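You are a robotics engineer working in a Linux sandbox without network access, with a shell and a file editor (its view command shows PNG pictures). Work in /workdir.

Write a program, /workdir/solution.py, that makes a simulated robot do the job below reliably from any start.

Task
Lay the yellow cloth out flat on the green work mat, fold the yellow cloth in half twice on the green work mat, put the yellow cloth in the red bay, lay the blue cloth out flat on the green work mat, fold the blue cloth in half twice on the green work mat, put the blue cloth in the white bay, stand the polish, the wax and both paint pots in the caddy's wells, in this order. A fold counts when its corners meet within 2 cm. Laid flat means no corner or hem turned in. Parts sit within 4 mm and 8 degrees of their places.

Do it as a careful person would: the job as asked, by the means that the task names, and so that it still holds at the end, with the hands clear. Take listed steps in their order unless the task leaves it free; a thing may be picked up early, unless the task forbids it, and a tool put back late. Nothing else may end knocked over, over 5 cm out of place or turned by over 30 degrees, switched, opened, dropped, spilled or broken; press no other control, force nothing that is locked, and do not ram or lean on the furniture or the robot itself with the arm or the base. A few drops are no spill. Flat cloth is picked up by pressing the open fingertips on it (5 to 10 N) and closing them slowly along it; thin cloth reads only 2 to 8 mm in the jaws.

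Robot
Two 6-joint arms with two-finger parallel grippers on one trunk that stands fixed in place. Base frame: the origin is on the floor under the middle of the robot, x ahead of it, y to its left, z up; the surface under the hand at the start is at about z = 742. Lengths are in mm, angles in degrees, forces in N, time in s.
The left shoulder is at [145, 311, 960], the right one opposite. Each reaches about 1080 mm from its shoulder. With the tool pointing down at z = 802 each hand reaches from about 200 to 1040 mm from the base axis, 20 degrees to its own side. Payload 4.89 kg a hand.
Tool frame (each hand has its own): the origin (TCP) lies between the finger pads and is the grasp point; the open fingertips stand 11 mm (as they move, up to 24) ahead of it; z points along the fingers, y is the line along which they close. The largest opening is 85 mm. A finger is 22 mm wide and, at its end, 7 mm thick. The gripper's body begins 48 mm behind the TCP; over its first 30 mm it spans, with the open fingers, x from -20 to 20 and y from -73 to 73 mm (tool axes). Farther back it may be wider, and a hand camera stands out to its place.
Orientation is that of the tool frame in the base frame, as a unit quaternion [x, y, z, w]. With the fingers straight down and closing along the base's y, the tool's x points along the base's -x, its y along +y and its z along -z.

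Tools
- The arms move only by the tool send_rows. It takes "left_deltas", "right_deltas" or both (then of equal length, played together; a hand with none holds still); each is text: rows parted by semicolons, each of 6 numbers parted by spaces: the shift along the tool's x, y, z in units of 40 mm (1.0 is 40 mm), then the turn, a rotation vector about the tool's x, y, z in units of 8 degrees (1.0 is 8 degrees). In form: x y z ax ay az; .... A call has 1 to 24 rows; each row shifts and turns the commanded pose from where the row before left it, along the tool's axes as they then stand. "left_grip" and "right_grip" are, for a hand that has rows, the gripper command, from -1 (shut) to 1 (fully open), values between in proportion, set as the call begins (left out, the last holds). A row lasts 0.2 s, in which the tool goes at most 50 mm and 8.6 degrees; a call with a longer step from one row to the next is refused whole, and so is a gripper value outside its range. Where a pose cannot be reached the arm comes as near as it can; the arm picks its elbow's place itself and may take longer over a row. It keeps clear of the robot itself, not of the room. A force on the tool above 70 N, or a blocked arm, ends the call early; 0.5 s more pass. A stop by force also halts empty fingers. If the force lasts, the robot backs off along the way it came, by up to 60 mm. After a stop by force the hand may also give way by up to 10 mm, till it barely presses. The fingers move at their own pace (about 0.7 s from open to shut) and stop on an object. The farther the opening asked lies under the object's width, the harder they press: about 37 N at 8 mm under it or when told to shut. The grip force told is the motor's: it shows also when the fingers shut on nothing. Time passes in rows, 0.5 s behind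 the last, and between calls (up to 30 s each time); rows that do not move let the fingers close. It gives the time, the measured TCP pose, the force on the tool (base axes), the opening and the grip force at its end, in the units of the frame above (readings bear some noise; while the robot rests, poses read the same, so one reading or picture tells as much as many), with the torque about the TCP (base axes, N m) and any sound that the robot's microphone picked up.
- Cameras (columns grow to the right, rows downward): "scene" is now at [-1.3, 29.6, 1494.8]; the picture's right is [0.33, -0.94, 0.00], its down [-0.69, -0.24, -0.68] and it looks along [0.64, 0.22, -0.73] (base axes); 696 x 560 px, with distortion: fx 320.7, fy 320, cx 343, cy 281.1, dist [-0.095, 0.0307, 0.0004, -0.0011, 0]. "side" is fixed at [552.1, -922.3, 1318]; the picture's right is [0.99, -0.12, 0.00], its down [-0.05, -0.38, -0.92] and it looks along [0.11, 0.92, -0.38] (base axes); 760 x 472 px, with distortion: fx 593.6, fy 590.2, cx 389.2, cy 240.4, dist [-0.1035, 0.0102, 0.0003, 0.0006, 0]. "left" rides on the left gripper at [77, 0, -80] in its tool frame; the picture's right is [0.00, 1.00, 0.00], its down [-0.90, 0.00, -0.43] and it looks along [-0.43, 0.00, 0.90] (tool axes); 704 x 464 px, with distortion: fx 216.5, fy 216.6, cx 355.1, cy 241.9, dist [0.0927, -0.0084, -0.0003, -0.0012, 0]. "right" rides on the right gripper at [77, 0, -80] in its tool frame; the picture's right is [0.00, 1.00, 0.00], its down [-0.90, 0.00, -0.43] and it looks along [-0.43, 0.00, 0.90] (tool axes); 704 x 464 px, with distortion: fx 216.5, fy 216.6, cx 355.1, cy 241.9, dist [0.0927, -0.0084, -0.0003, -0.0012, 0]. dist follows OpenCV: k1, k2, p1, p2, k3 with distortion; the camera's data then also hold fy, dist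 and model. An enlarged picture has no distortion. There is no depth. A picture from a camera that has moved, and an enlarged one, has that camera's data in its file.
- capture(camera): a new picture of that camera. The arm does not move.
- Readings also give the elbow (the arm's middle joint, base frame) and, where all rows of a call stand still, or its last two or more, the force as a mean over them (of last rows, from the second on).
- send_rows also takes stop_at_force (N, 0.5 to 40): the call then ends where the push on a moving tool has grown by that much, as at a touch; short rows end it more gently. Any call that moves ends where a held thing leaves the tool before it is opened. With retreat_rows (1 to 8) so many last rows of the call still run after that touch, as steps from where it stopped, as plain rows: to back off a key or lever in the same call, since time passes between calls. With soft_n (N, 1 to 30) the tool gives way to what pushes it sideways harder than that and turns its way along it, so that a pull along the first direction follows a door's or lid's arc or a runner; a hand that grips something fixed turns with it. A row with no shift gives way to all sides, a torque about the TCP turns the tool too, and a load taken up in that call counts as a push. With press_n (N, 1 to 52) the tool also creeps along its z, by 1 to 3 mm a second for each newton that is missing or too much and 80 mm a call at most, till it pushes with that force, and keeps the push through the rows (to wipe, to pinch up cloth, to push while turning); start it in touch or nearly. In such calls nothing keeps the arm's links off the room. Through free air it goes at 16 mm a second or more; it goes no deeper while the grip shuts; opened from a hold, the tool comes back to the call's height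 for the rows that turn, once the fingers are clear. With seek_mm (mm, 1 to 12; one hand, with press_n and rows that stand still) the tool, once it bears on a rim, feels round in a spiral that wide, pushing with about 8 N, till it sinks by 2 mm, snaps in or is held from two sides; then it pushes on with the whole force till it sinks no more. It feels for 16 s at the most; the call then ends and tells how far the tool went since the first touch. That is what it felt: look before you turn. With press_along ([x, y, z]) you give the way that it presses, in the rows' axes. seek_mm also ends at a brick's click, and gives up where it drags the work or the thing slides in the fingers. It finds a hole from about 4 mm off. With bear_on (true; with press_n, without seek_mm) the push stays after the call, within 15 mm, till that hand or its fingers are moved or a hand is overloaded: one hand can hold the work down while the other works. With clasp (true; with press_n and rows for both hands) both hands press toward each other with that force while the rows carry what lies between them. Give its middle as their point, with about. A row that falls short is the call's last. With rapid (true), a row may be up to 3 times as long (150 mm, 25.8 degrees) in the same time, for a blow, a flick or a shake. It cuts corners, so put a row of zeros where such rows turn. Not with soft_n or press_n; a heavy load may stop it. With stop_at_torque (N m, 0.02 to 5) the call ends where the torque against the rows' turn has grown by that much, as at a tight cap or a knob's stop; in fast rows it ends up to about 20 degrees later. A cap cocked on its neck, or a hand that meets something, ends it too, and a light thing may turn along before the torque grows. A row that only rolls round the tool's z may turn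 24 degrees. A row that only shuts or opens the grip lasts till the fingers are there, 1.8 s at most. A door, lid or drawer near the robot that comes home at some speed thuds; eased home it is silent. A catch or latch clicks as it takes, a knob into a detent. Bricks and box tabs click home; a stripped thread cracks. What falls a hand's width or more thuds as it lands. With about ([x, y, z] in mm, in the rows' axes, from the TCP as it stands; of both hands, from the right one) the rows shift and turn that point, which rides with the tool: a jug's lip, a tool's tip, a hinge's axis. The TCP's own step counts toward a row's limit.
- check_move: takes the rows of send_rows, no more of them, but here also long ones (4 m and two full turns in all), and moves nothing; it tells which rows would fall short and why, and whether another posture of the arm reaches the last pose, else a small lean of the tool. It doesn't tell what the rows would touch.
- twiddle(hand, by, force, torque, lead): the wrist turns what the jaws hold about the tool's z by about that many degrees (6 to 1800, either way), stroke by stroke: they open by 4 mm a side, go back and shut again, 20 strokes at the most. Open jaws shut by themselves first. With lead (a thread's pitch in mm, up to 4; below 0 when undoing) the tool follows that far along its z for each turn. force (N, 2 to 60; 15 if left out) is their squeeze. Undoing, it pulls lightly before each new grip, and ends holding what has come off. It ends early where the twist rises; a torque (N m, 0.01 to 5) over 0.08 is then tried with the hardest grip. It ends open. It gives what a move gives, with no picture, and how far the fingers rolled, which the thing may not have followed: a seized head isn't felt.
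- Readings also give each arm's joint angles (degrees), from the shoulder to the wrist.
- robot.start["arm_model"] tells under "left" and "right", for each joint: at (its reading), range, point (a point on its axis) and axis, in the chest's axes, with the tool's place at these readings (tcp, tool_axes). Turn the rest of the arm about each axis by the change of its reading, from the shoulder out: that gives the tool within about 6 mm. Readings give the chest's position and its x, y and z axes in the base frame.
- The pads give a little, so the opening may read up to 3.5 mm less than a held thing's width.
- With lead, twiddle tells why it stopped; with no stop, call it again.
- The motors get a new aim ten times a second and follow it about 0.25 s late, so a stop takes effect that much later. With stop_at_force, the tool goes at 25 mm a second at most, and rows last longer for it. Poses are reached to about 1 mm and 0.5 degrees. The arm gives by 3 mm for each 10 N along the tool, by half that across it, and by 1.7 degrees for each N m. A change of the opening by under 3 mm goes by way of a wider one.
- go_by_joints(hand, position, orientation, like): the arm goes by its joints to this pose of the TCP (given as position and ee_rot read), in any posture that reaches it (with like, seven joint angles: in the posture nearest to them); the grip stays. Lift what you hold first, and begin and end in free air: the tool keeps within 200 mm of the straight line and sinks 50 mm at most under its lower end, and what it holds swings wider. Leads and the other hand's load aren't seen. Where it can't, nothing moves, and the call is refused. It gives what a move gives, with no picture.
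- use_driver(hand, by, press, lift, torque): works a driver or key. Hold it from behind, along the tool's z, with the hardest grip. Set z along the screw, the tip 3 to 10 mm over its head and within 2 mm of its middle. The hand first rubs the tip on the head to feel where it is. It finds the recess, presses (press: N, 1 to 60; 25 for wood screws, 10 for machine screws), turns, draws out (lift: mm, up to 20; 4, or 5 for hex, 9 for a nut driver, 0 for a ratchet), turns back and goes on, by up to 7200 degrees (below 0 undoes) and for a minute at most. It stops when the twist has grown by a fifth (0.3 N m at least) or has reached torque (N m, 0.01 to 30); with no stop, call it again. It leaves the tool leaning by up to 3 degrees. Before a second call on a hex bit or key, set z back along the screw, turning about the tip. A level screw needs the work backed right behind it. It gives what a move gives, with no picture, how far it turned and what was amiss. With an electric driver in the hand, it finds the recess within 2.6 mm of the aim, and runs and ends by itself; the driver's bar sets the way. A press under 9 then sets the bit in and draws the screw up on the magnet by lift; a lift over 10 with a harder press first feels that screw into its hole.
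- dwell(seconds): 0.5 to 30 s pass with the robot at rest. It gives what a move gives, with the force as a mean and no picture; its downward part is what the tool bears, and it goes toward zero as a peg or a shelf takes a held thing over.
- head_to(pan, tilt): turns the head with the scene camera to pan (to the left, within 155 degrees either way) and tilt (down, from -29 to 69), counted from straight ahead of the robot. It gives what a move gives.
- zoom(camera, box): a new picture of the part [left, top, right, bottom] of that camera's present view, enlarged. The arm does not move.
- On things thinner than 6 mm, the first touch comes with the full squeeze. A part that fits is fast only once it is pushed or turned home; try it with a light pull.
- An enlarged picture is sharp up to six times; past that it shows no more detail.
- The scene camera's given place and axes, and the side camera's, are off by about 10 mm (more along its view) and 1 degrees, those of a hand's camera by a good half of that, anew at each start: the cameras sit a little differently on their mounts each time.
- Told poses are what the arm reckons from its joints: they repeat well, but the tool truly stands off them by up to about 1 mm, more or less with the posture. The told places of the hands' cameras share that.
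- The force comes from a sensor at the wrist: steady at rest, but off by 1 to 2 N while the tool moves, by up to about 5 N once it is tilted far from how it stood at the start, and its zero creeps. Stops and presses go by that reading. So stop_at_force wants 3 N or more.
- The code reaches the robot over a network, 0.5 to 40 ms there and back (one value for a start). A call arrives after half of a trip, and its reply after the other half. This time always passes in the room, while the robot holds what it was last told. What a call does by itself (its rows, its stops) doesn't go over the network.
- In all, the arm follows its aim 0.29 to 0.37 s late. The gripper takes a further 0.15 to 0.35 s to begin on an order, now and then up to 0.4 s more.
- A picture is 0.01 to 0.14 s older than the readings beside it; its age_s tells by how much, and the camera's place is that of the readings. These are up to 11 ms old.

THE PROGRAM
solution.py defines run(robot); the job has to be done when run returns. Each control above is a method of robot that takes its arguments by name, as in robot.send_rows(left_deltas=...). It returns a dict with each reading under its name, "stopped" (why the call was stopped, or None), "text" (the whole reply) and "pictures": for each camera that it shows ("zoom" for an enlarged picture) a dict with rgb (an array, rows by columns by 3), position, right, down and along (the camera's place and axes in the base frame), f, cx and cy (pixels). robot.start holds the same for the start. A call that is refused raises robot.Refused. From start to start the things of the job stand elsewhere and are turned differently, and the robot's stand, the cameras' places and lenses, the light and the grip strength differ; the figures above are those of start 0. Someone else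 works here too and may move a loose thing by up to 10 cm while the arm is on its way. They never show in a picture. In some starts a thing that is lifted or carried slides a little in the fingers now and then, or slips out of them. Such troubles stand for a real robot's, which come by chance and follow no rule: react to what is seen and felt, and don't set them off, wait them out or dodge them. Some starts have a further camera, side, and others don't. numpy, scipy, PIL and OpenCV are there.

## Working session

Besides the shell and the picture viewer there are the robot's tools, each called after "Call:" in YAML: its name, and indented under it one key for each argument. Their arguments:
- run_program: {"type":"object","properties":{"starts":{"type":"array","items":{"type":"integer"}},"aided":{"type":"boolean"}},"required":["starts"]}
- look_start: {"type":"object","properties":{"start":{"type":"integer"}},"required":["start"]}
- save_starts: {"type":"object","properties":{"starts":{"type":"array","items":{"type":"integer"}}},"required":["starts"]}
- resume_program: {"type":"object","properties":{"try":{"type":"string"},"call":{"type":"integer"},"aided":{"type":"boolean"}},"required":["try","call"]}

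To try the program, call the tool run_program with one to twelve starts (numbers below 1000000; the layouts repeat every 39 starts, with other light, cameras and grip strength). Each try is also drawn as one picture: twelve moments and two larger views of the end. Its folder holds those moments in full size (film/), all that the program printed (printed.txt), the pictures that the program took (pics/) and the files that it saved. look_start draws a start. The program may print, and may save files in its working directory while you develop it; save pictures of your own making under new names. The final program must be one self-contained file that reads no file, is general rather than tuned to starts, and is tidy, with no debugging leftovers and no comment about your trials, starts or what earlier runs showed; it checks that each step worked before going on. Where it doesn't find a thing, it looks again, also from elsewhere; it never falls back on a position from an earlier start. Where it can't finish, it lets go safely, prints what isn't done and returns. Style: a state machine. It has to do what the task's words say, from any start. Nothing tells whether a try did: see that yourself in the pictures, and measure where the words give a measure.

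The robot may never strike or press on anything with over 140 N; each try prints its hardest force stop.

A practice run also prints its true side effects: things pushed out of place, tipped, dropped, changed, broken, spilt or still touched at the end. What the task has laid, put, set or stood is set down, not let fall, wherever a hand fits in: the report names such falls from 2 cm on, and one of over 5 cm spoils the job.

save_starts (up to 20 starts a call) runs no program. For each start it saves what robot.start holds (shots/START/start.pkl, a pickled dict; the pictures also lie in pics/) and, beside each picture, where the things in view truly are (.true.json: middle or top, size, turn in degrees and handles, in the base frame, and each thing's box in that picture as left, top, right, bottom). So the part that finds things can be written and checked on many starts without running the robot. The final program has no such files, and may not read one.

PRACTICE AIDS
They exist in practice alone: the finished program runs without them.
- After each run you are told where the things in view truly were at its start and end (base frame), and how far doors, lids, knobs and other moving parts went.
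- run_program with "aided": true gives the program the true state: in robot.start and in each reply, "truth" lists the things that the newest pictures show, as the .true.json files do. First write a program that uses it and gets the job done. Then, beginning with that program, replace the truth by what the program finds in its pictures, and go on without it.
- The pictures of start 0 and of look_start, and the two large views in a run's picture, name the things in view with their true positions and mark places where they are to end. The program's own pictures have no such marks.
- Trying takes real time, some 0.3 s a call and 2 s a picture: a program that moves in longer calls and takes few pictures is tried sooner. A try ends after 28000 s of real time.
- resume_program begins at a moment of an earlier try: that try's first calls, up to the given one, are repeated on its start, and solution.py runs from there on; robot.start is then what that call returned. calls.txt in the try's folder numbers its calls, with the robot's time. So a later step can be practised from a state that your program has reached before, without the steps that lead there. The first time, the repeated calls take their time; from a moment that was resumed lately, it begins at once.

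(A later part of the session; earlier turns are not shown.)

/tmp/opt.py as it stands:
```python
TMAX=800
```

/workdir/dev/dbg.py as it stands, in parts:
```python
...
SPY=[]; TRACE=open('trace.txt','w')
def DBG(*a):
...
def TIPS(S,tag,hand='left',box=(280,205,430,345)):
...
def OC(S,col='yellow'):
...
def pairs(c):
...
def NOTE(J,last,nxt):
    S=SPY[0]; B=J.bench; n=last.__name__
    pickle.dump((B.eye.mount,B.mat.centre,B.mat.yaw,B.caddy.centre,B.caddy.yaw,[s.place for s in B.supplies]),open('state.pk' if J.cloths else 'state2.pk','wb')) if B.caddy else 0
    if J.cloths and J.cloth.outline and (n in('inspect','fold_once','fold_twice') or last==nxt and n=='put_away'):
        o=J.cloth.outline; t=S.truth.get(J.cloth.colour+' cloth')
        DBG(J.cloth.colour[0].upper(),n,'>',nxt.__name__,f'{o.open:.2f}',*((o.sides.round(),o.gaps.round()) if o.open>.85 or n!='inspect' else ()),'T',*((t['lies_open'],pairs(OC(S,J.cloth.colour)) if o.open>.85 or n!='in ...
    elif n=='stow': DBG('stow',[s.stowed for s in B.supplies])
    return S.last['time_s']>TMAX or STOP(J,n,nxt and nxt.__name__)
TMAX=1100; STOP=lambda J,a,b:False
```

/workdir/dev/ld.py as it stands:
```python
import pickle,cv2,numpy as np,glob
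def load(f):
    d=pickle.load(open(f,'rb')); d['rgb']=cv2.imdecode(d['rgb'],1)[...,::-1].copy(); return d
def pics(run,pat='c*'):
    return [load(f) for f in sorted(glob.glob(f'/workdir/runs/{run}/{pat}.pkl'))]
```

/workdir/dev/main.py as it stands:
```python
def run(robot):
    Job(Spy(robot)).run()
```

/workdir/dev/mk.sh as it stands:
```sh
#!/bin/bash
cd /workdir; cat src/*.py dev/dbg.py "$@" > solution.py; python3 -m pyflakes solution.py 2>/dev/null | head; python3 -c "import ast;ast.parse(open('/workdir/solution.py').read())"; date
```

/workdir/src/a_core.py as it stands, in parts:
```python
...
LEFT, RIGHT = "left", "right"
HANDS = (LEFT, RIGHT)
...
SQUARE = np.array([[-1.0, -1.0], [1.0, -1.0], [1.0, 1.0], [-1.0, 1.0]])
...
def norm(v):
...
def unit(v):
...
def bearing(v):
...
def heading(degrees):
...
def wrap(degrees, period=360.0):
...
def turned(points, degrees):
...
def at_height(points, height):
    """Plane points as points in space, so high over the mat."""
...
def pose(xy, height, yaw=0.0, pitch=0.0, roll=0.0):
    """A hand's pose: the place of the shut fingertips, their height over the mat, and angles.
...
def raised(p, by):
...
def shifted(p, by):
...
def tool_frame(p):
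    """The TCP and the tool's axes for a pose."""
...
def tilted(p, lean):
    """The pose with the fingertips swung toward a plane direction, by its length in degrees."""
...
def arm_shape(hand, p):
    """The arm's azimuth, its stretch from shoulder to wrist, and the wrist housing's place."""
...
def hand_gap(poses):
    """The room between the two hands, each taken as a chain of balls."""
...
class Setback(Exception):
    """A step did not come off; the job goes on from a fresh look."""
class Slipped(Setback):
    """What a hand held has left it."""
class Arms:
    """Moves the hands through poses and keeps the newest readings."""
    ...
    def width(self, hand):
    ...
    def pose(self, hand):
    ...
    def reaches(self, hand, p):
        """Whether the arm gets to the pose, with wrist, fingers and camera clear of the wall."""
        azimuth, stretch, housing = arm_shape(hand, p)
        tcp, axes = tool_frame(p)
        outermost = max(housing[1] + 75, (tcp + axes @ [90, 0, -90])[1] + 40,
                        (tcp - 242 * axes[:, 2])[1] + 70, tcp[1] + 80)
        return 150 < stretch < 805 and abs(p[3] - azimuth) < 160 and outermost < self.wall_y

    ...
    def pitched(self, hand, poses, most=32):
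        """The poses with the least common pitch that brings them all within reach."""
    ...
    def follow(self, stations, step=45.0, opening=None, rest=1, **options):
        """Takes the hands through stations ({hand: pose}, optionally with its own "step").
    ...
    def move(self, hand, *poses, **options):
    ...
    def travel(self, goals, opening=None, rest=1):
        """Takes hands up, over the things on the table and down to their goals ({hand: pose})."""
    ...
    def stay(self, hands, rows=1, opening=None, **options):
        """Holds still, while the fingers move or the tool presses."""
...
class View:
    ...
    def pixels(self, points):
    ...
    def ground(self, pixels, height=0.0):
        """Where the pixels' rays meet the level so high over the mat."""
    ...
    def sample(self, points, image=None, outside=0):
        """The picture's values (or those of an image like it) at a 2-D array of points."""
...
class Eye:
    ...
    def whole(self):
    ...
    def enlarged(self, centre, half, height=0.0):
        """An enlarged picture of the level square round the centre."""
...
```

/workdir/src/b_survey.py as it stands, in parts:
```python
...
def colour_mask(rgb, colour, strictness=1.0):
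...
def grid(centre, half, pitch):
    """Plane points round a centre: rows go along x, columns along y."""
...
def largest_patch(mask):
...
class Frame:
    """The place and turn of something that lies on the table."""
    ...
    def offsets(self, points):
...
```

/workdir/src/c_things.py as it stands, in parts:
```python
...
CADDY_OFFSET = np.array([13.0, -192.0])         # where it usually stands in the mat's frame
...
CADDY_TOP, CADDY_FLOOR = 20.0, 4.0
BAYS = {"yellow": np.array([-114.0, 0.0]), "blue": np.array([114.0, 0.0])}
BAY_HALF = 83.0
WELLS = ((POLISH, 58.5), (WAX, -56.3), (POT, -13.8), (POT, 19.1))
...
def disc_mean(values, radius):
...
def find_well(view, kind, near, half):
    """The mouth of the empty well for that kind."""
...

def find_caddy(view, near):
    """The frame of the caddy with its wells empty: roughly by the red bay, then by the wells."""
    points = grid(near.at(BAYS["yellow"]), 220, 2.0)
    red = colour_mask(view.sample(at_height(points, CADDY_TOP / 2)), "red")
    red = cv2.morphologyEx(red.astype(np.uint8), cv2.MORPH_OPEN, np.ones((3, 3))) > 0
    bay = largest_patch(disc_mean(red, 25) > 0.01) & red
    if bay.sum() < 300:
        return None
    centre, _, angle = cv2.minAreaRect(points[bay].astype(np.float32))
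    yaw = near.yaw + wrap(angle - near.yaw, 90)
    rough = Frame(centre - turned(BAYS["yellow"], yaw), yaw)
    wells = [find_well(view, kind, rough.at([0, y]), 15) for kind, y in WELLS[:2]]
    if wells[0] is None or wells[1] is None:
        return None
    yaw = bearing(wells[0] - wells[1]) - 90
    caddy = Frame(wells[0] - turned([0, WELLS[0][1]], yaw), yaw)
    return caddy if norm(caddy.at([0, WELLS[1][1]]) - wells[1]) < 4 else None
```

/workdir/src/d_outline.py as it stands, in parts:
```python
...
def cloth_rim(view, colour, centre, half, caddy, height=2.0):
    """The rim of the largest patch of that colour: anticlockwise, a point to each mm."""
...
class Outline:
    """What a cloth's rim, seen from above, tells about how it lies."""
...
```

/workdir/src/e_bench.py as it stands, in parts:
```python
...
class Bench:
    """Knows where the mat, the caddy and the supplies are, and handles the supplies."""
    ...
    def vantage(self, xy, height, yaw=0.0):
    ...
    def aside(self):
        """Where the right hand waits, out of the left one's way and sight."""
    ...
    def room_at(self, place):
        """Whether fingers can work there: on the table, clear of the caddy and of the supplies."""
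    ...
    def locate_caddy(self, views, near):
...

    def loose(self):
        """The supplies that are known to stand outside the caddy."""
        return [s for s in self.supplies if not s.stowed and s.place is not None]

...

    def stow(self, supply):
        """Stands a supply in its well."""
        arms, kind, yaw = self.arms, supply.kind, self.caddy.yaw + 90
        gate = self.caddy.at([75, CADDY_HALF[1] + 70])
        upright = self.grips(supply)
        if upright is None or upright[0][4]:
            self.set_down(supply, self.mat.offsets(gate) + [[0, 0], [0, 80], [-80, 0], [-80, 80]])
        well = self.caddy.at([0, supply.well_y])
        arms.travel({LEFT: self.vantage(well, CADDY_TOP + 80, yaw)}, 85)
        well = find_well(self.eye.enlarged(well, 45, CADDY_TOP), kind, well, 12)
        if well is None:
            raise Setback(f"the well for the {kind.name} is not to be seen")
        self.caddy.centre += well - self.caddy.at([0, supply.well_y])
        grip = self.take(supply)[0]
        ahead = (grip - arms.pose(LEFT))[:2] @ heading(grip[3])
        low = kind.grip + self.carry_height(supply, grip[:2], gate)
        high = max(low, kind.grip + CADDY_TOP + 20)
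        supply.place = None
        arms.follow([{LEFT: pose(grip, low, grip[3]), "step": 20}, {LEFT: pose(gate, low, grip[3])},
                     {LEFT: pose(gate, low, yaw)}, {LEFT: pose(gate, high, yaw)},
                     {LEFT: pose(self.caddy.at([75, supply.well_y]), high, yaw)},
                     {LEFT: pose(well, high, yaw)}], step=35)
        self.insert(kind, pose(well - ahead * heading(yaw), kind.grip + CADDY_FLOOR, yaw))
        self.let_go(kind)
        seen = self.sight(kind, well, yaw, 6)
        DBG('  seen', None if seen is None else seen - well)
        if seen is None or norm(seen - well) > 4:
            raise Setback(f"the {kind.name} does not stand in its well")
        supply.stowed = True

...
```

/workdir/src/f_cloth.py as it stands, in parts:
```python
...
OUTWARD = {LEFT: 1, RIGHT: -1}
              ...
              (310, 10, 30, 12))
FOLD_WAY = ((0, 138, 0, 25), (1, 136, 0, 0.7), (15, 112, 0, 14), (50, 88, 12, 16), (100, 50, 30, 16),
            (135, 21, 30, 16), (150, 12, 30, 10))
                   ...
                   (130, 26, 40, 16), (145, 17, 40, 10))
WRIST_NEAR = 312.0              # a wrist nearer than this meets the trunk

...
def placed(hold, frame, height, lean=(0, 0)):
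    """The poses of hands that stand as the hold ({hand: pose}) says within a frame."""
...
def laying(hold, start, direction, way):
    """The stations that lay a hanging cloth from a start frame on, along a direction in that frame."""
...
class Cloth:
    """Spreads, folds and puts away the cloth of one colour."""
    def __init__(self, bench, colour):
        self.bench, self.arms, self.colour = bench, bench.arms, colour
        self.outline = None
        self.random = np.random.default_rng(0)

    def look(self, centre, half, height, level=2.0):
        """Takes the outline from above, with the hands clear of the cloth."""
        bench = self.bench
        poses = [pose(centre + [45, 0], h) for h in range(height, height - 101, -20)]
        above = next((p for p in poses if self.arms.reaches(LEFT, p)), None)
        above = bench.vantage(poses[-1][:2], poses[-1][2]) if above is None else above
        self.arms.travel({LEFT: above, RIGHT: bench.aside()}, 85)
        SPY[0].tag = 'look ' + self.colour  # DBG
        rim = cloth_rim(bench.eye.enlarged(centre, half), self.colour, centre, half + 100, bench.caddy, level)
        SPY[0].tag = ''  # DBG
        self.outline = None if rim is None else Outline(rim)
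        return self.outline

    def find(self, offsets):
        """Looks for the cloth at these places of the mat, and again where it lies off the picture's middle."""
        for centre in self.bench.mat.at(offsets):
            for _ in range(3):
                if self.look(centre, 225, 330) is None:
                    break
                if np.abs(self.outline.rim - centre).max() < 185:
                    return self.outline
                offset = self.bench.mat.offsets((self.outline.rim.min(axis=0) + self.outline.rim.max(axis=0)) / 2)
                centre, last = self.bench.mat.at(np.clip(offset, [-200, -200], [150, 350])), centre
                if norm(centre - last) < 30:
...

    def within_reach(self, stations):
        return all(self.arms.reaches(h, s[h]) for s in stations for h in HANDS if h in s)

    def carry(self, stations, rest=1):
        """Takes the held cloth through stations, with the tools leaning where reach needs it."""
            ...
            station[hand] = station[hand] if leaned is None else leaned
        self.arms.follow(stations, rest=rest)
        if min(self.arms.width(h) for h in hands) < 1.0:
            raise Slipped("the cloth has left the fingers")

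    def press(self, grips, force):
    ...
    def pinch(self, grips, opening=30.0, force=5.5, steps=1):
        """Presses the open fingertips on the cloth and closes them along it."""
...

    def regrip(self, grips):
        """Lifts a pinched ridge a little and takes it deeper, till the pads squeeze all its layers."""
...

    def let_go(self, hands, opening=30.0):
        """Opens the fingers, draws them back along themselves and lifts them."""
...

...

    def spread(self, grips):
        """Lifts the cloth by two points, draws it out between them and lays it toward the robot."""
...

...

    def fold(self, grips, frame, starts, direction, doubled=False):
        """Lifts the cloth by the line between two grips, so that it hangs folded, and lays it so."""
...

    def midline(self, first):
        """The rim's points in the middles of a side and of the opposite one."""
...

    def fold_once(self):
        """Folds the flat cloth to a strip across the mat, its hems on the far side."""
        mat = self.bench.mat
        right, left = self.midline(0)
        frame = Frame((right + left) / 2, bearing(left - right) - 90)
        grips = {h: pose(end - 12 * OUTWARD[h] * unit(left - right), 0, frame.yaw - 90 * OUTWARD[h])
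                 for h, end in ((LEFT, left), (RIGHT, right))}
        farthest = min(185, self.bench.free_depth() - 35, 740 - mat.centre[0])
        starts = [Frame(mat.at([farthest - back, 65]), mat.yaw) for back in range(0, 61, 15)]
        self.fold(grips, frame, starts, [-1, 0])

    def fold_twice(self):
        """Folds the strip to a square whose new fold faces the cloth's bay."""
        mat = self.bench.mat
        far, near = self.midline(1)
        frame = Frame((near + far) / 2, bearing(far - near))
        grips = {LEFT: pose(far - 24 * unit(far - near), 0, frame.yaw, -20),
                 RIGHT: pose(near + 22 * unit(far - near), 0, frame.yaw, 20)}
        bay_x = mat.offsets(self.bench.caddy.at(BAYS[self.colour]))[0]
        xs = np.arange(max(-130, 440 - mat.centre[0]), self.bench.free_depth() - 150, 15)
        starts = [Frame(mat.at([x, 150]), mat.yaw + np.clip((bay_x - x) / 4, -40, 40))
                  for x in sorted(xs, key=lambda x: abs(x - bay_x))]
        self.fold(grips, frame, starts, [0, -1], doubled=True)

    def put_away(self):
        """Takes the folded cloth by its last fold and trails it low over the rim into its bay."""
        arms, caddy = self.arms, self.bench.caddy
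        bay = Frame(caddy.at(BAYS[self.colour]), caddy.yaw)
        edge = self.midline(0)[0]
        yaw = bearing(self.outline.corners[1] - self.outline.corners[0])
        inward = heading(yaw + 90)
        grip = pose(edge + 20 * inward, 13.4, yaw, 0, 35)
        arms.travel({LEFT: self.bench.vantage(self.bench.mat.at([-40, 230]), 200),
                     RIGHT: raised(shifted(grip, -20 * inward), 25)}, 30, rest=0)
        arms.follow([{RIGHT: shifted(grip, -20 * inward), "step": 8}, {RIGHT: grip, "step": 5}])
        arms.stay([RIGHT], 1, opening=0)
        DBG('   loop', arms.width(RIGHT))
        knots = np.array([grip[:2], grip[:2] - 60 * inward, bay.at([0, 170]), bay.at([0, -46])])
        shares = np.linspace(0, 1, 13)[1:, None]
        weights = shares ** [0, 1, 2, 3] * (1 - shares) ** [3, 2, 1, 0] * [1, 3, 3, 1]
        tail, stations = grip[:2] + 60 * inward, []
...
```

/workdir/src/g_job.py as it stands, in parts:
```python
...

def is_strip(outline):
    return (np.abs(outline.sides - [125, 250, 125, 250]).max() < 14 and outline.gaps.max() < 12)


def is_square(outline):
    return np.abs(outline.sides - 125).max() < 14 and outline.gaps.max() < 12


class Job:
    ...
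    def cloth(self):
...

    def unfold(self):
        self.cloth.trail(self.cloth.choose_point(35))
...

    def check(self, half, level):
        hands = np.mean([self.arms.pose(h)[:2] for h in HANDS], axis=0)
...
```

```bash
cd /workdir && cat dev/ed.py && cp -r src /tmp/src_before_ledge && python3 - <<'EOF'
import re
p='/workdir/src/f_cloth.py'; s=open(p).read()
def between(s,a,b,new):
    i=s.index(a); j=s.index(b,i) if b else len(s); return s[:i]+new+s[j:]
s=between(s,'FOLD_WAY = ((0, 138','WRIST_NEAR =','''FOLD_WAY = ((0, 152, 0, 25), (1, 150, 0, 0.7), (12, 132, 0, 14), (27, 112, 0, 14), (62, 88, 12, 16),
            (112, 50, 30, 16), (147, 21, 30, 16), (162, 12, 30, 10))
''')
s=between(s,'    def regrip(','    def let_go(','')
s=between(s,'    def look(','    def find(','''    def trace(self, centre, half, level):
        """Takes the outline of the cloth, as lying on that level, from where the camera is."""
        SPY[0].tag = 'look ' + self.colour  # DBG
        self.view = self.bench.eye.enlarged(centre, half)
        SPY[0].tag = ''  # DBG
        rim = cloth_rim(self.view, self.colour, centre, half + 100, self.bench.caddy, level)
        self.outline = None if rim is None else Outline(rim)
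        return self.outline

    def look(self, centre, half, height, level=2.0):
        """Takes the outline from above, with the hands clear of the cloth."""
        poses = [pose(centre + [45, 0], h) for h in range(height, height - 101, -20)]
        above = next((p for p in poses if self.arms.reaches(LEFT, p)), None)
        above = self.bench.vantage(poses[-1][:2], poses[-1][2]) if above is None else above
        self.arms.travel({LEFT: above, RIGHT: self.bench.aside()}, 85)
        return self.trace(centre, half, level)

''')
s=s.replace("        self.outline = None\n        self.random","        self.outline = self.view = None\n        self.random")
s=between(s,'    def fold(self','    def midline(','')
s=between(s,'    def fold_once(',None,'''    def fold_once(self):
        """Lifts the flat cloth by its middle line, so that it hangs folded, and lays it as a strip.

        The strip's right end juts out over the caddy's rim, where a finger can get under both
        its layers. The right hand keeps hold of the fold there.
        """
        arms, caddy = self.arms, self.bench.caddy
        right, left = self.midline(0)
        frame = Frame((right + left) / 2, bearing(left - right) - 90)
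        hold = {h: pose([0, OUTWARD[h] * (norm(left - right) / 2 - 12)], 0, -90) for h in HANDS}
        grips = {h: arms.pitched(h, [p, raised(p, FOLD_WAY[0][1])], 24) for h, p in placed(hold, frame, 0).items()}
        if any(ends is None or not self.bench.room_at(ends[0][:2]) for ends in grips.values()):
            raise Setback(f"the {self.colour} cloth lies out of reach for a fold")
        hems_x = max(82, WRIST_NEAR + 312 - caddy.centre[0])
        start = Frame(caddy.at([hems_x + 50, BAY_HALF - 29 + norm(left - right) / 2]), caddy.yaw)
        way = laying(hold, start, [-1, 0], FOLD_WAY)
        for station in way:
            station[RIGHT][2] += np.interp(station[RIGHT][2], [12, 112], [CADDY_TOP + 4, 0])
        self.pinch({h: ends[0] for h, ends in grips.items()})
        self.carry([{h: ends[1] for h, ends in grips.items()} | {"step": 16}], rest=0)
        self.carry(way)
        self.let_go([LEFT])
        held = way[-1][RIGHT]
        arms.move(RIGHT, tilted(pose(held, held[2], caddy.yaw - 90), 45 * heading(caddy.yaw)), rest=0)

    def look_at_strip(self):
        """The corners of the strip that the right hand holds: far right, far left and near left."""
        centre = self.arms.aims[RIGHT][:2] + [50, 115]
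        self.arms.travel({LEFT: self.bench.vantage(centre + [110, 30], 220)}, 85)
        if self.trace(centre, 170, 4) is None:
            raise Setback(f"the {self.colour} cloth is not to be seen")
        corners = self.outline.corners[1:].copy()
        corners[0] = self.view.ground(self.view.pixels(at_height(corners[0], 4)), CADDY_TOP + 2)
        return corners

    def grasp_flat(self, corner):
        """Takes the corner that juts out over the rim from the side; returns the hand's yaw for that."""
        arms, caddy = self.arms, self.bench.caddy
        x, y = caddy.offsets(corner) + [-15, 17]
        nail, ahead = caddy.at([max(x, 52), min(y, BAY_HALF - 6)]), heading(caddy.yaw + 90)
        for yaw in caddy.yaw + np.array([15, -190, -195, -200, -205]):
            pointing = heading(wrap(yaw, 180) + 90)
            grip = tilted(pose(nail + 14 * pointing, CADDY_FLOOR + 21, yaw), FLAT_TILT * pointing)
            if arms.reaches(LEFT, shifted(grip, -22 * ahead)):
                break
        else:
            raise Setback(f"the end of the {self.colour} cloth is out of reach")
        ready = shifted(grip, -22 * ahead)
        arms.move(LEFT, self.bench.vantage(nail + [40, 130], 170, max(yaw, -150)), rest=0)
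        arms.follow([{LEFT: raised(ready, 45)}, {LEFT: ready, "step": 10}, {LEFT: grip, "step": 6},
                     {LEFT: raised(grip, 12), "step": 6}], opening=42)
        TIPS(SPY[0], 'in', LEFT, (235, 150, 475, 350))  # DBG
        arms.stay([LEFT], opening=0)
        DBG('   flat', round(yaw), round(x), round(y), arms.width(LEFT), round(hand_gap(arms.aims)))
        return yaw

    def fold_twice(self, corners):
        """Turns the strip's right half over onto its left half, like a page."""
        arms, ahead = self.arms, heading(self.bench.caddy.yaw)
        yaw = self.grasp_flat(corners[0])
        end = bearing(corners[1] - corners[2])
        starts = {h: arms.aims[h][:2] for h in HANDS}
        goals = {LEFT: Frame(corners[1], end).at([-15, -18]), RIGHT: Frame(corners[2], end).at([13, -12])}
        stations = []
        for angle in (18, 35, 50, 70, 90, 110, 130, 150, 165, 180):
            cos, sin = heading(angle)
            share, twist = (1 - cos) / 2, (1 - cos) * (-15 if yaw > -90 else 22)
            at = {h: pose(starts[h] + share * (goals[h] - starts[h]), 40 - 25 * share + 72 * sin) for h in HANDS}
            at[LEFT][3], at[RIGHT][3] = yaw + twist, bearing(ahead) - 90 + angle
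            lean = (FLAT_TILT - 78 * share) * heading(wrap(yaw, 180) + twist + 90) - 10 * sin * ahead
            stations.append({LEFT: tilted(at[LEFT], lean), RIGHT: tilted(at[RIGHT], 45 * ahead), "step": 14})
        self.carry(stations, rest=2)
        arms.follow([{h: raised(arms.aims[h], 4) for h in HANDS}], opening=16, rest=0)
        self.let_go(HANDS, 16)

    def put_away(self):
        """Takes the folded cloth by its last fold and trails it low over the rim into its bay."""
        arms, bay = self.arms, self.bay()
        yaw = bearing(self.outline.corners[1] - self.outline.corners[0])
        inward = heading(yaw + 90)
        grip = pose(self.midline(0)[0] + 20 * inward, 13.4, yaw, 0, 35)
        arms.travel({LEFT: self.bench.vantage(self.bench.mat.at([-40, 230]), 200),
                     RIGHT: raised(shifted(grip, -20 * inward), 25)}, 30, rest=0)
        arms.follow([{RIGHT: shifted(grip, -20 * inward), "step": 8}, {RIGHT: grip, "step": 5}])
        arms.stay([RIGHT], opening=0)
        DBG('   loop', arms.width(RIGHT))
        tail = grip[:2] + TAIL * inward
        knots = np.array([tail, tail - 60 * inward, bay.at([0, 170]), bay.at([0, 110])])
        shares = np.linspace(0, 1, 11)[:, None]
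        tails = shares ** [0, 1, 2, 3] * (1 - shares) ** [3, 2, 1, 0] * [1, 3, 3, 1] @ knots
        tails = np.vstack([tails, bay.at([[0, y] for y in np.linspace(90, TAIL - 46, 5)])])
        stations = []
        for tail, course in zip(tails[1:], np.gradient(tails, axis=0)[1:]):
            place = tail + TAIL * unit(course)
            height = min(50, 13 + 0.8 * norm(place - grip[:2]), 19 + 0.6 * norm(tail - tails[-1]))
            tilt = min(35, np.degrees((place[0] - WRIST_NEAR) / 266) / max(-unit(course)[0], 0.01))
            stations.append({RIGHT: pose(place, height, bearing(-course) - 90, 0, tilt), "step": 12})
        stations[-1][RIGHT][5] = 28
        self.carry(stations)
        self.let_go([RIGHT], 22)

    def bay(self):
        return Frame(self.bench.caddy.at(BAYS[self.colour]), self.bench.caddy.yaw)
''')
s=s.replace('WRIST_NEAR = 312.0 ','FLAT_TILT = 48.0                # the hand\'s lean as it takes cloth from the side\nTAIL = 60.0                     # a trailed square follows the hand like a point so far behind it\nWRIST_NEAR = 312.0 ')
s=between(s,'    def within_reach(','    def carry(','')
s=s.replace('''        self.arms.follow(stations, rest=rest)
        if min(self.arms.width(h) for h in hands) < 1.0:
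            raise Slipped("the cloth has left the fingers")
''','''        self.check_hold(hands)
        self.arms.follow(stations, rest=rest)
        self.check_hold(hands)

    def check_hold(self, hands):
        if min(self.arms.width(h) for h in hands) < 1.0:
            raise Slipped(f"the {self.colour} cloth is not in the fingers")
''')
open(p,'w').write(s)

p='/workdir/src/a_core.py'; s=open(p).read()
s=s.replace('''        return 150 < stretch < 805 and abs(p[3] - azimuth) < 160 and outermost < self.wall_y''','''        untwisted = np.cross(axes[:, 2], np.append(heading(azimuth - 90), 0))
        twist = p[3] - azimuth + wrap(bearing(untwisted @ axes) - p[3] + azimuth)
        return 150 < stretch < 805 and abs(twist) < 170 and outermost < self.wall_y''')
open(p,'w').write(s)

p='/workdir/src/c_things.py'; s=open(p).read()
s=between(s,'def find_caddy(',None,'''def caddy_by_wells(view, near):
    """The frame of the caddy by its two large wells, while they are empty."""
    wells = [find_well(view, kind, near.at([0, y]), 15) for kind, y in WELLS[:2]]
    if wells[0] is None or wells[1] is None:
        return None
    yaw = bearing(wells[0] - wells[1]) - 90
    caddy = Frame(wells[0] - turned([0, WELLS[0][1]], yaw), yaw)
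    return caddy if norm(caddy.at([0, WELLS[1][1]]) - wells[1]) < 4 else None


def find_caddy(view, near):
    """The frame of the caddy: roughly by the red bay, then by the wells."""
    points = grid(near.at(BAYS["yellow"]), 220, 2.0)
    red = colour_mask(view.sample(at_height(points, CADDY_TOP / 2)), "red")
    red = cv2.morphologyEx(red.astype(np.uint8), cv2.MORPH_OPEN, np.ones((3, 3))) > 0
    bay = largest_patch(disc_mean(red, 25) > 0.01) & red
    if bay.sum() < 300:
        return caddy_by_wells(view, near)
    centre, _, angle = cv2.minAreaRect(points[bay].astype(np.float32))
    yaw = near.yaw + wrap(angle - near.yaw, 90)
    return caddy_by_wells(view, Frame(centre - turned(BAYS["yellow"], yaw), yaw)) or caddy_by_wells(view, near)
''')
open(p,'w').write(s)

p='/workdir/src/e_bench.py'; s=open(p).read()
s=s.replace('''    def loose(self):''','''    def check_caddy(self):
        """Finds the caddy anew, in case it has been moved."""
        def views():
            for offset, height in (((50, 50), 130), ((-20, 90), 220), ((60, 120), 280)):
                self.arms.travel({LEFT: self.vantage(self.caddy.at(offset), height), RIGHT: self.aside()}, 85)
                yield self.eye.whole()

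        self.locate_caddy(views(), self.caddy)

    def loose(self):''')
open(p,'w').write(s)

p='/workdir/src/g_job.py'; s=open(p).read()
s=between(s,'def is_strip(','def is_square(','''def is_strip(corners, gaps):
    sides = np.linalg.norm(np.diff(corners, axis=0), axis=1)
    return np.abs(sides - [240, 127]).max() < 14 and gaps[1:3].max() < 14


''')
s=between(s,'    def check(self','    def stow(','''    def fold_once(self):
        self.bench.check_caddy()
        self.cloth.fold_once()
        return self.fold_twice

    def fold_twice(self):
        corners = self.cloth.look_at_strip()
        STRIP(self, corners)  # DBG
        if not is_strip(corners, self.cloth.outline.gaps):
            self.cloth.let_go([RIGHT])
            return self.inspect
        self.cloth.fold_twice(corners)
        return self.check_square

    def check_square(self):
        hands = np.mean([self.arms.pose(h)[:2] for h in HANDS], axis=0)
        outline = self.cloth.look(hands + [10, -55], 130, 200, 6)
        return self.put_away if outline and is_square(outline) else self.inspect

    def put_away(self):
        self.cloth.put_away()
        return self.check_bay

    def check_bay(self):
        outline = self.cloth.look(self.cloth.bay().centre, 120, 200, 10)
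        NOTE(self, self.check_bay, self.check_bay); DBG('   bay', outline and (self.cloth.bay().offsets(outline.rim).min(0), self.cloth.bay().offsets(outline.rim).max(0)))  # DBG
        self.cloths.pop(0)
        return self.inspect if self.cloths else self.stow

''')
s=between(s,'    def unfold(','    def spread(','')
open(p,'w').write(s)

p='/workdir/dev/dbg.py'; s=open(p).read()
s=s.replace("(n in('inspect','fold_once','fold_twice') or last==nxt and n=='put_away')","(n in('inspect','check_square') or last==nxt and n=='check_bay')")
s=s.replace("    elif n=='stow'","""    t=S.truth.get('polishing caddy')
    if t:
        c=np.array(t['centre'][:2])
        if not CAD or norm(CAD[-1]-c)>2: CAD.append(c); len(CAD)>1 and DBG('   CADDY moved',c-CAD[-2],'in',n,'believed',B.caddy.centre-c)
    if n=='stow'""")
s=s.replace("TMAX=1100","""CAD=[]
def STRIP(J,k):
    S=SPY[0]; C=J.cloth; K=J.bench.caddy; t=C.colour+' cloth' in S.truth
    DBG('   strip',K.offsets(k).ravel().round(),np.linalg.norm(np.diff(k,axis=0),axis=1).round(),C.outline.gaps[1:].round(),*(('T',np.sort(pairs(OC(S,C.colour)))[:2],np.c_[K.offsets(OC(S,C.colour)[:,:2]),OC(S,C.colour)[:,2]].round().ravel()) if t else ()))
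TMAX=1100""")
open(p,'w').write(s)
EOF
python3 - <<'EOF'
exec(open('/workdir/dev/sol.py').read())
# check twist model against joint 7
for f in sorted(glob.glob('/workdir/runs/05[01]*/c00[23]*.pkl'))[::2]:
    r=load(f)['readings']; A=Arms.__new__(Arms); A.readings=r
    for h in HANDS:
        p=A.pose(h); az=arm_shape(h,p)[0]; axes=tool_frame(p)[1]
        u=np.cross(axes[:,2],np.append(heading(az-90),0)); print(h[0],round(p[3]-az),round(p[3]-az+wrap(bearing(u@axes)-p[3]+az)),r[h+'_joint angles'][6],end=' | ')
    print()
print(load(f)['truth']['polishing caddy'])
EOF
```

```text
def sub(f,a,b,n=1):
    f='/workdir/src/'+f if not f.startswith('/') else f
    s=open(f).read(); assert a in s,(f,a); open(f,'w').write(s.replace(a,b,n))
def between(f,a,b,new):
    f='/workdir/src/'+f if not f.startswith('/') else f
    s=open(f).read(); i=s.index(a); j=s.index(b,i+1) if b else len(s); open(f,'w').write(s[:i]+new+s[j:])
l -152 -142 -142.0 | r -104 -89 89.3 | 
l -157 -147 -147.0 | r -104 -89 89.5 | 
l -156 -146 -145.8 | r -104 -89 89.5 | 
l -158 -157 -157.5 | r -56 -50 50.2 | 
l -168 -167 -167.2 | r -9 -10 9.6 | 
l 1 1 1.0 | r -133 -124 123.9 | 
l 39 50 49.9 | r -133 -124 123.9 | 
l 39 50 49.9 | r -133 -124 123.9 | 
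l 7 7 7.1 | r -50 -40 40.1 | 
l -31 -34 -34.3 | r 36 45 -45.2 | 
{'name': 'polishing caddy', 'centre': [653.0, 53.0, 752.0], 'size': [176.0, 404.0, 20.0], 'yaw': -90.0, 'tilt': 0, 'foot_top_z': [742.0, 762.0]}
```

```bash
cd /workdir && cat > dev/mock.py <<'EOF'
exec(open('/workdir/dev/sol.py').read())
DBG=lambda *a:None; TIPS=lambda *a:None; SPY=[type('S',(),{})()]
class MA(Arms):
    def __init__(s,m): s.wall_y=m[1]+545; s.aims={LEFT:pose([m[0],m[1]+100],300),RIGHT:pose([430,m[1]-420],200,50)}; s.rec=[]
    def width(s,h): return 2.0
    def force(s,h): return np.array([0,0,np.clip(6*(2.5-s.aims[h][2]),0,6)])
    def pose(s,h): return s.aims[h].copy()
    def _send(s,tracks,opening,options):
        for i in range(1,len(next(iter(tracks.values())))):
            s.aims.update({h:t[i] for h,t in tracks.items()}); s.rec.append(dict(s.aims))
    def rep(s):
        R=s.rec; s.rec=[]; W=lambda p:(tool_frame(p)[0]-242*tool_frame(p)[1][:,2])
        return f"n{len(R)} gap {min(hand_gap(r) for r in R):.0f} bad {[sum(not s.reaches(h,r[h]) for r in R) for h in HANDS]} st {[round(max(arm_shape(h,r[h])[1] for r in R)) for h in HANDS]} wx {min(W(r[RIGHT])[0] for r in R):.0f}"
def world(m):
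    A=MA(m); B=Bench.__new__(Bench); B.arms=A; B.mat=Frame(m); B.caddy=Frame(np.add(m,CADDY_OFFSET)); B.supplies=[]; return A,B
def rect(c,half,yaw=0):
    k=Frame(c,yaw).at(SQUARE*half); return Outline(np.vstack([np.linspace(a,b,int(norm(b-a)),endpoint=False) for a,b in zip(k,np.roll(k,-1,0))]))
MATS=[(490,95),(490,195),(490,295),(540,145),(540,245),(590,195),(640,45),(640,195),(640,245),(690,195),(740,145)]
EOF
python3 - <<'EOF'
exec(open('/workdir/dev/mock.py').read())
for m in MATS:
    A,B=world(m); C=Cloth(B,'yellow'); far=np.clip(790-m[0],140,205)
    C.outline=rect(B.mat.at([far-195,80]),125); C.fold_once(); a=A.rep()
    H=A.aims[RIGHT][:2]; A.travel({LEFT:B.vantage(H+[160,145],220)}); k=H+np.array([[113,-2],[113,236],[-12,236]])
    C.fold_twice(k); b=A.rep()
    out=[]
    for col in BAYS:
        C.colour=col; C.outline=rect(H+[50,171],65); A.aims[RIGHT]=B.aside(); C.put_away(); out.append(A.rep())
    print(m,a,'|',b,'|',out[0],'|',out[1][10:])
EOF
```

```text
(490, 95) n85 gap 52 bad [0, 0] st [576, 646] wx 324 | n96 gap 17 bad [0, 0] st [796, 571] wx 304 | n78 gap 170 bad [0, 0] st [503, 508] wx 310 | 6 bad [0, 0] st [373, 618] wx 453
(490, 195) n85 gap 52 bad [0, 0] st [550, 702] wx 324 | n96 gap 17 bad [0, 0] st [722, 662] wx 304 | n78 gap 170 bad [0, 0] st [501, 576] wx 310 | 6 bad [0, 0] st [364, 666] wx 453
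(490, 295) n85 gap 52 bad [0, 0] st [538, 767] wx 324 | n96 gap 17 bad [0, 0] st [655, 756] wx 304 | n78 gap 170 bad [0, 0] st [515, 651] wx 310 | 6 bad [0, 0] st [375, 725] wx 453
(540, 145) n84 gap 52 bad [0, 0] st [571, 682] wx 335 | n96 gap 17 bad [0, 0] st [766, 621] wx 315 | n69 gap 194 bad [0, 0] st [511, 549] wx 316 | 5 bad [0, 0] st [406, 727] wx 454
(540, 245) n84 gap 52 bad [0, 0] st [553, 742] wx 335 | n96 gap 17 bad [0, 0] st [696, 713] wx 315 | n69 gap 194 bad [0, 0] st [517, 620] wx 316 | 5 bad [0, 0] st [407, 779] wx 454
(590, 195) n84 gap 52 bad [0, 0] st [607, 750] wx 385 | n96 gap 17 bad [0, 0] st [768, 688] wx 365 | n69 gap 194 bad [0, 0] st [560, 622] wx 352 | 5 bad [0, 0] st [447, 796] wx 458
(640, 45) n86 gap 52 bad [0, 0] st [693, 717] wx 435 | n119 gap 10 bad [0, 0] st [796, 587] wx 415 | n81 gap 194 bad [0, 0] st [528, 577] wx 402 | 5 bad [0, 0] st [508, 782] wx 463
(640, 195) n86 gap 52 bad [0, 0] st [655, 790] wx 435 | n96 gap 17 bad [2, 0] st [806, 712] wx 415 | n69 gap 194 bad [0, 0] st [609, 661] wx 402 | 5 bad [0, 0] st [490, 804] wx 463
(640, 245) n86 gap 52 bad [0, 0] st [648, 804] wx 435 | n96 gap 17 bad [0, 0] st [775, 756] wx 415 | n69 gap 194 bad [0, 0] st [613, 694] wx 402 | 5 bad [0, 0] st [493, 800] wx 463
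(690, 195) n86 gap 52 bad [0, 0] st [703, 800] wx 442 | n118 gap 12 bad [0, 0] st [769, 739] wx 465 | n79 gap 194 bad [0, 0] st [538, 702] wx 430 | 5 bad [0, 0] st [535, 803] wx 464
(740, 145) n86 gap 52 bad [0, 0] st [759, 797] wx 445 | n118 gap 15 bad [7, 0] st [817, 727] wx 515 | n81 gap 194 bad [0, 0] st [601, 716] wx 430 | 5 bad [0, 0] st [583, 805] wx 468
```

```bash
cd /workdir && echo "TMAX=1400" > /tmp/opt.py && dev/mk.sh dev/main.py /tmp/opt.py
```

```text
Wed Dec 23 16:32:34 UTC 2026
```

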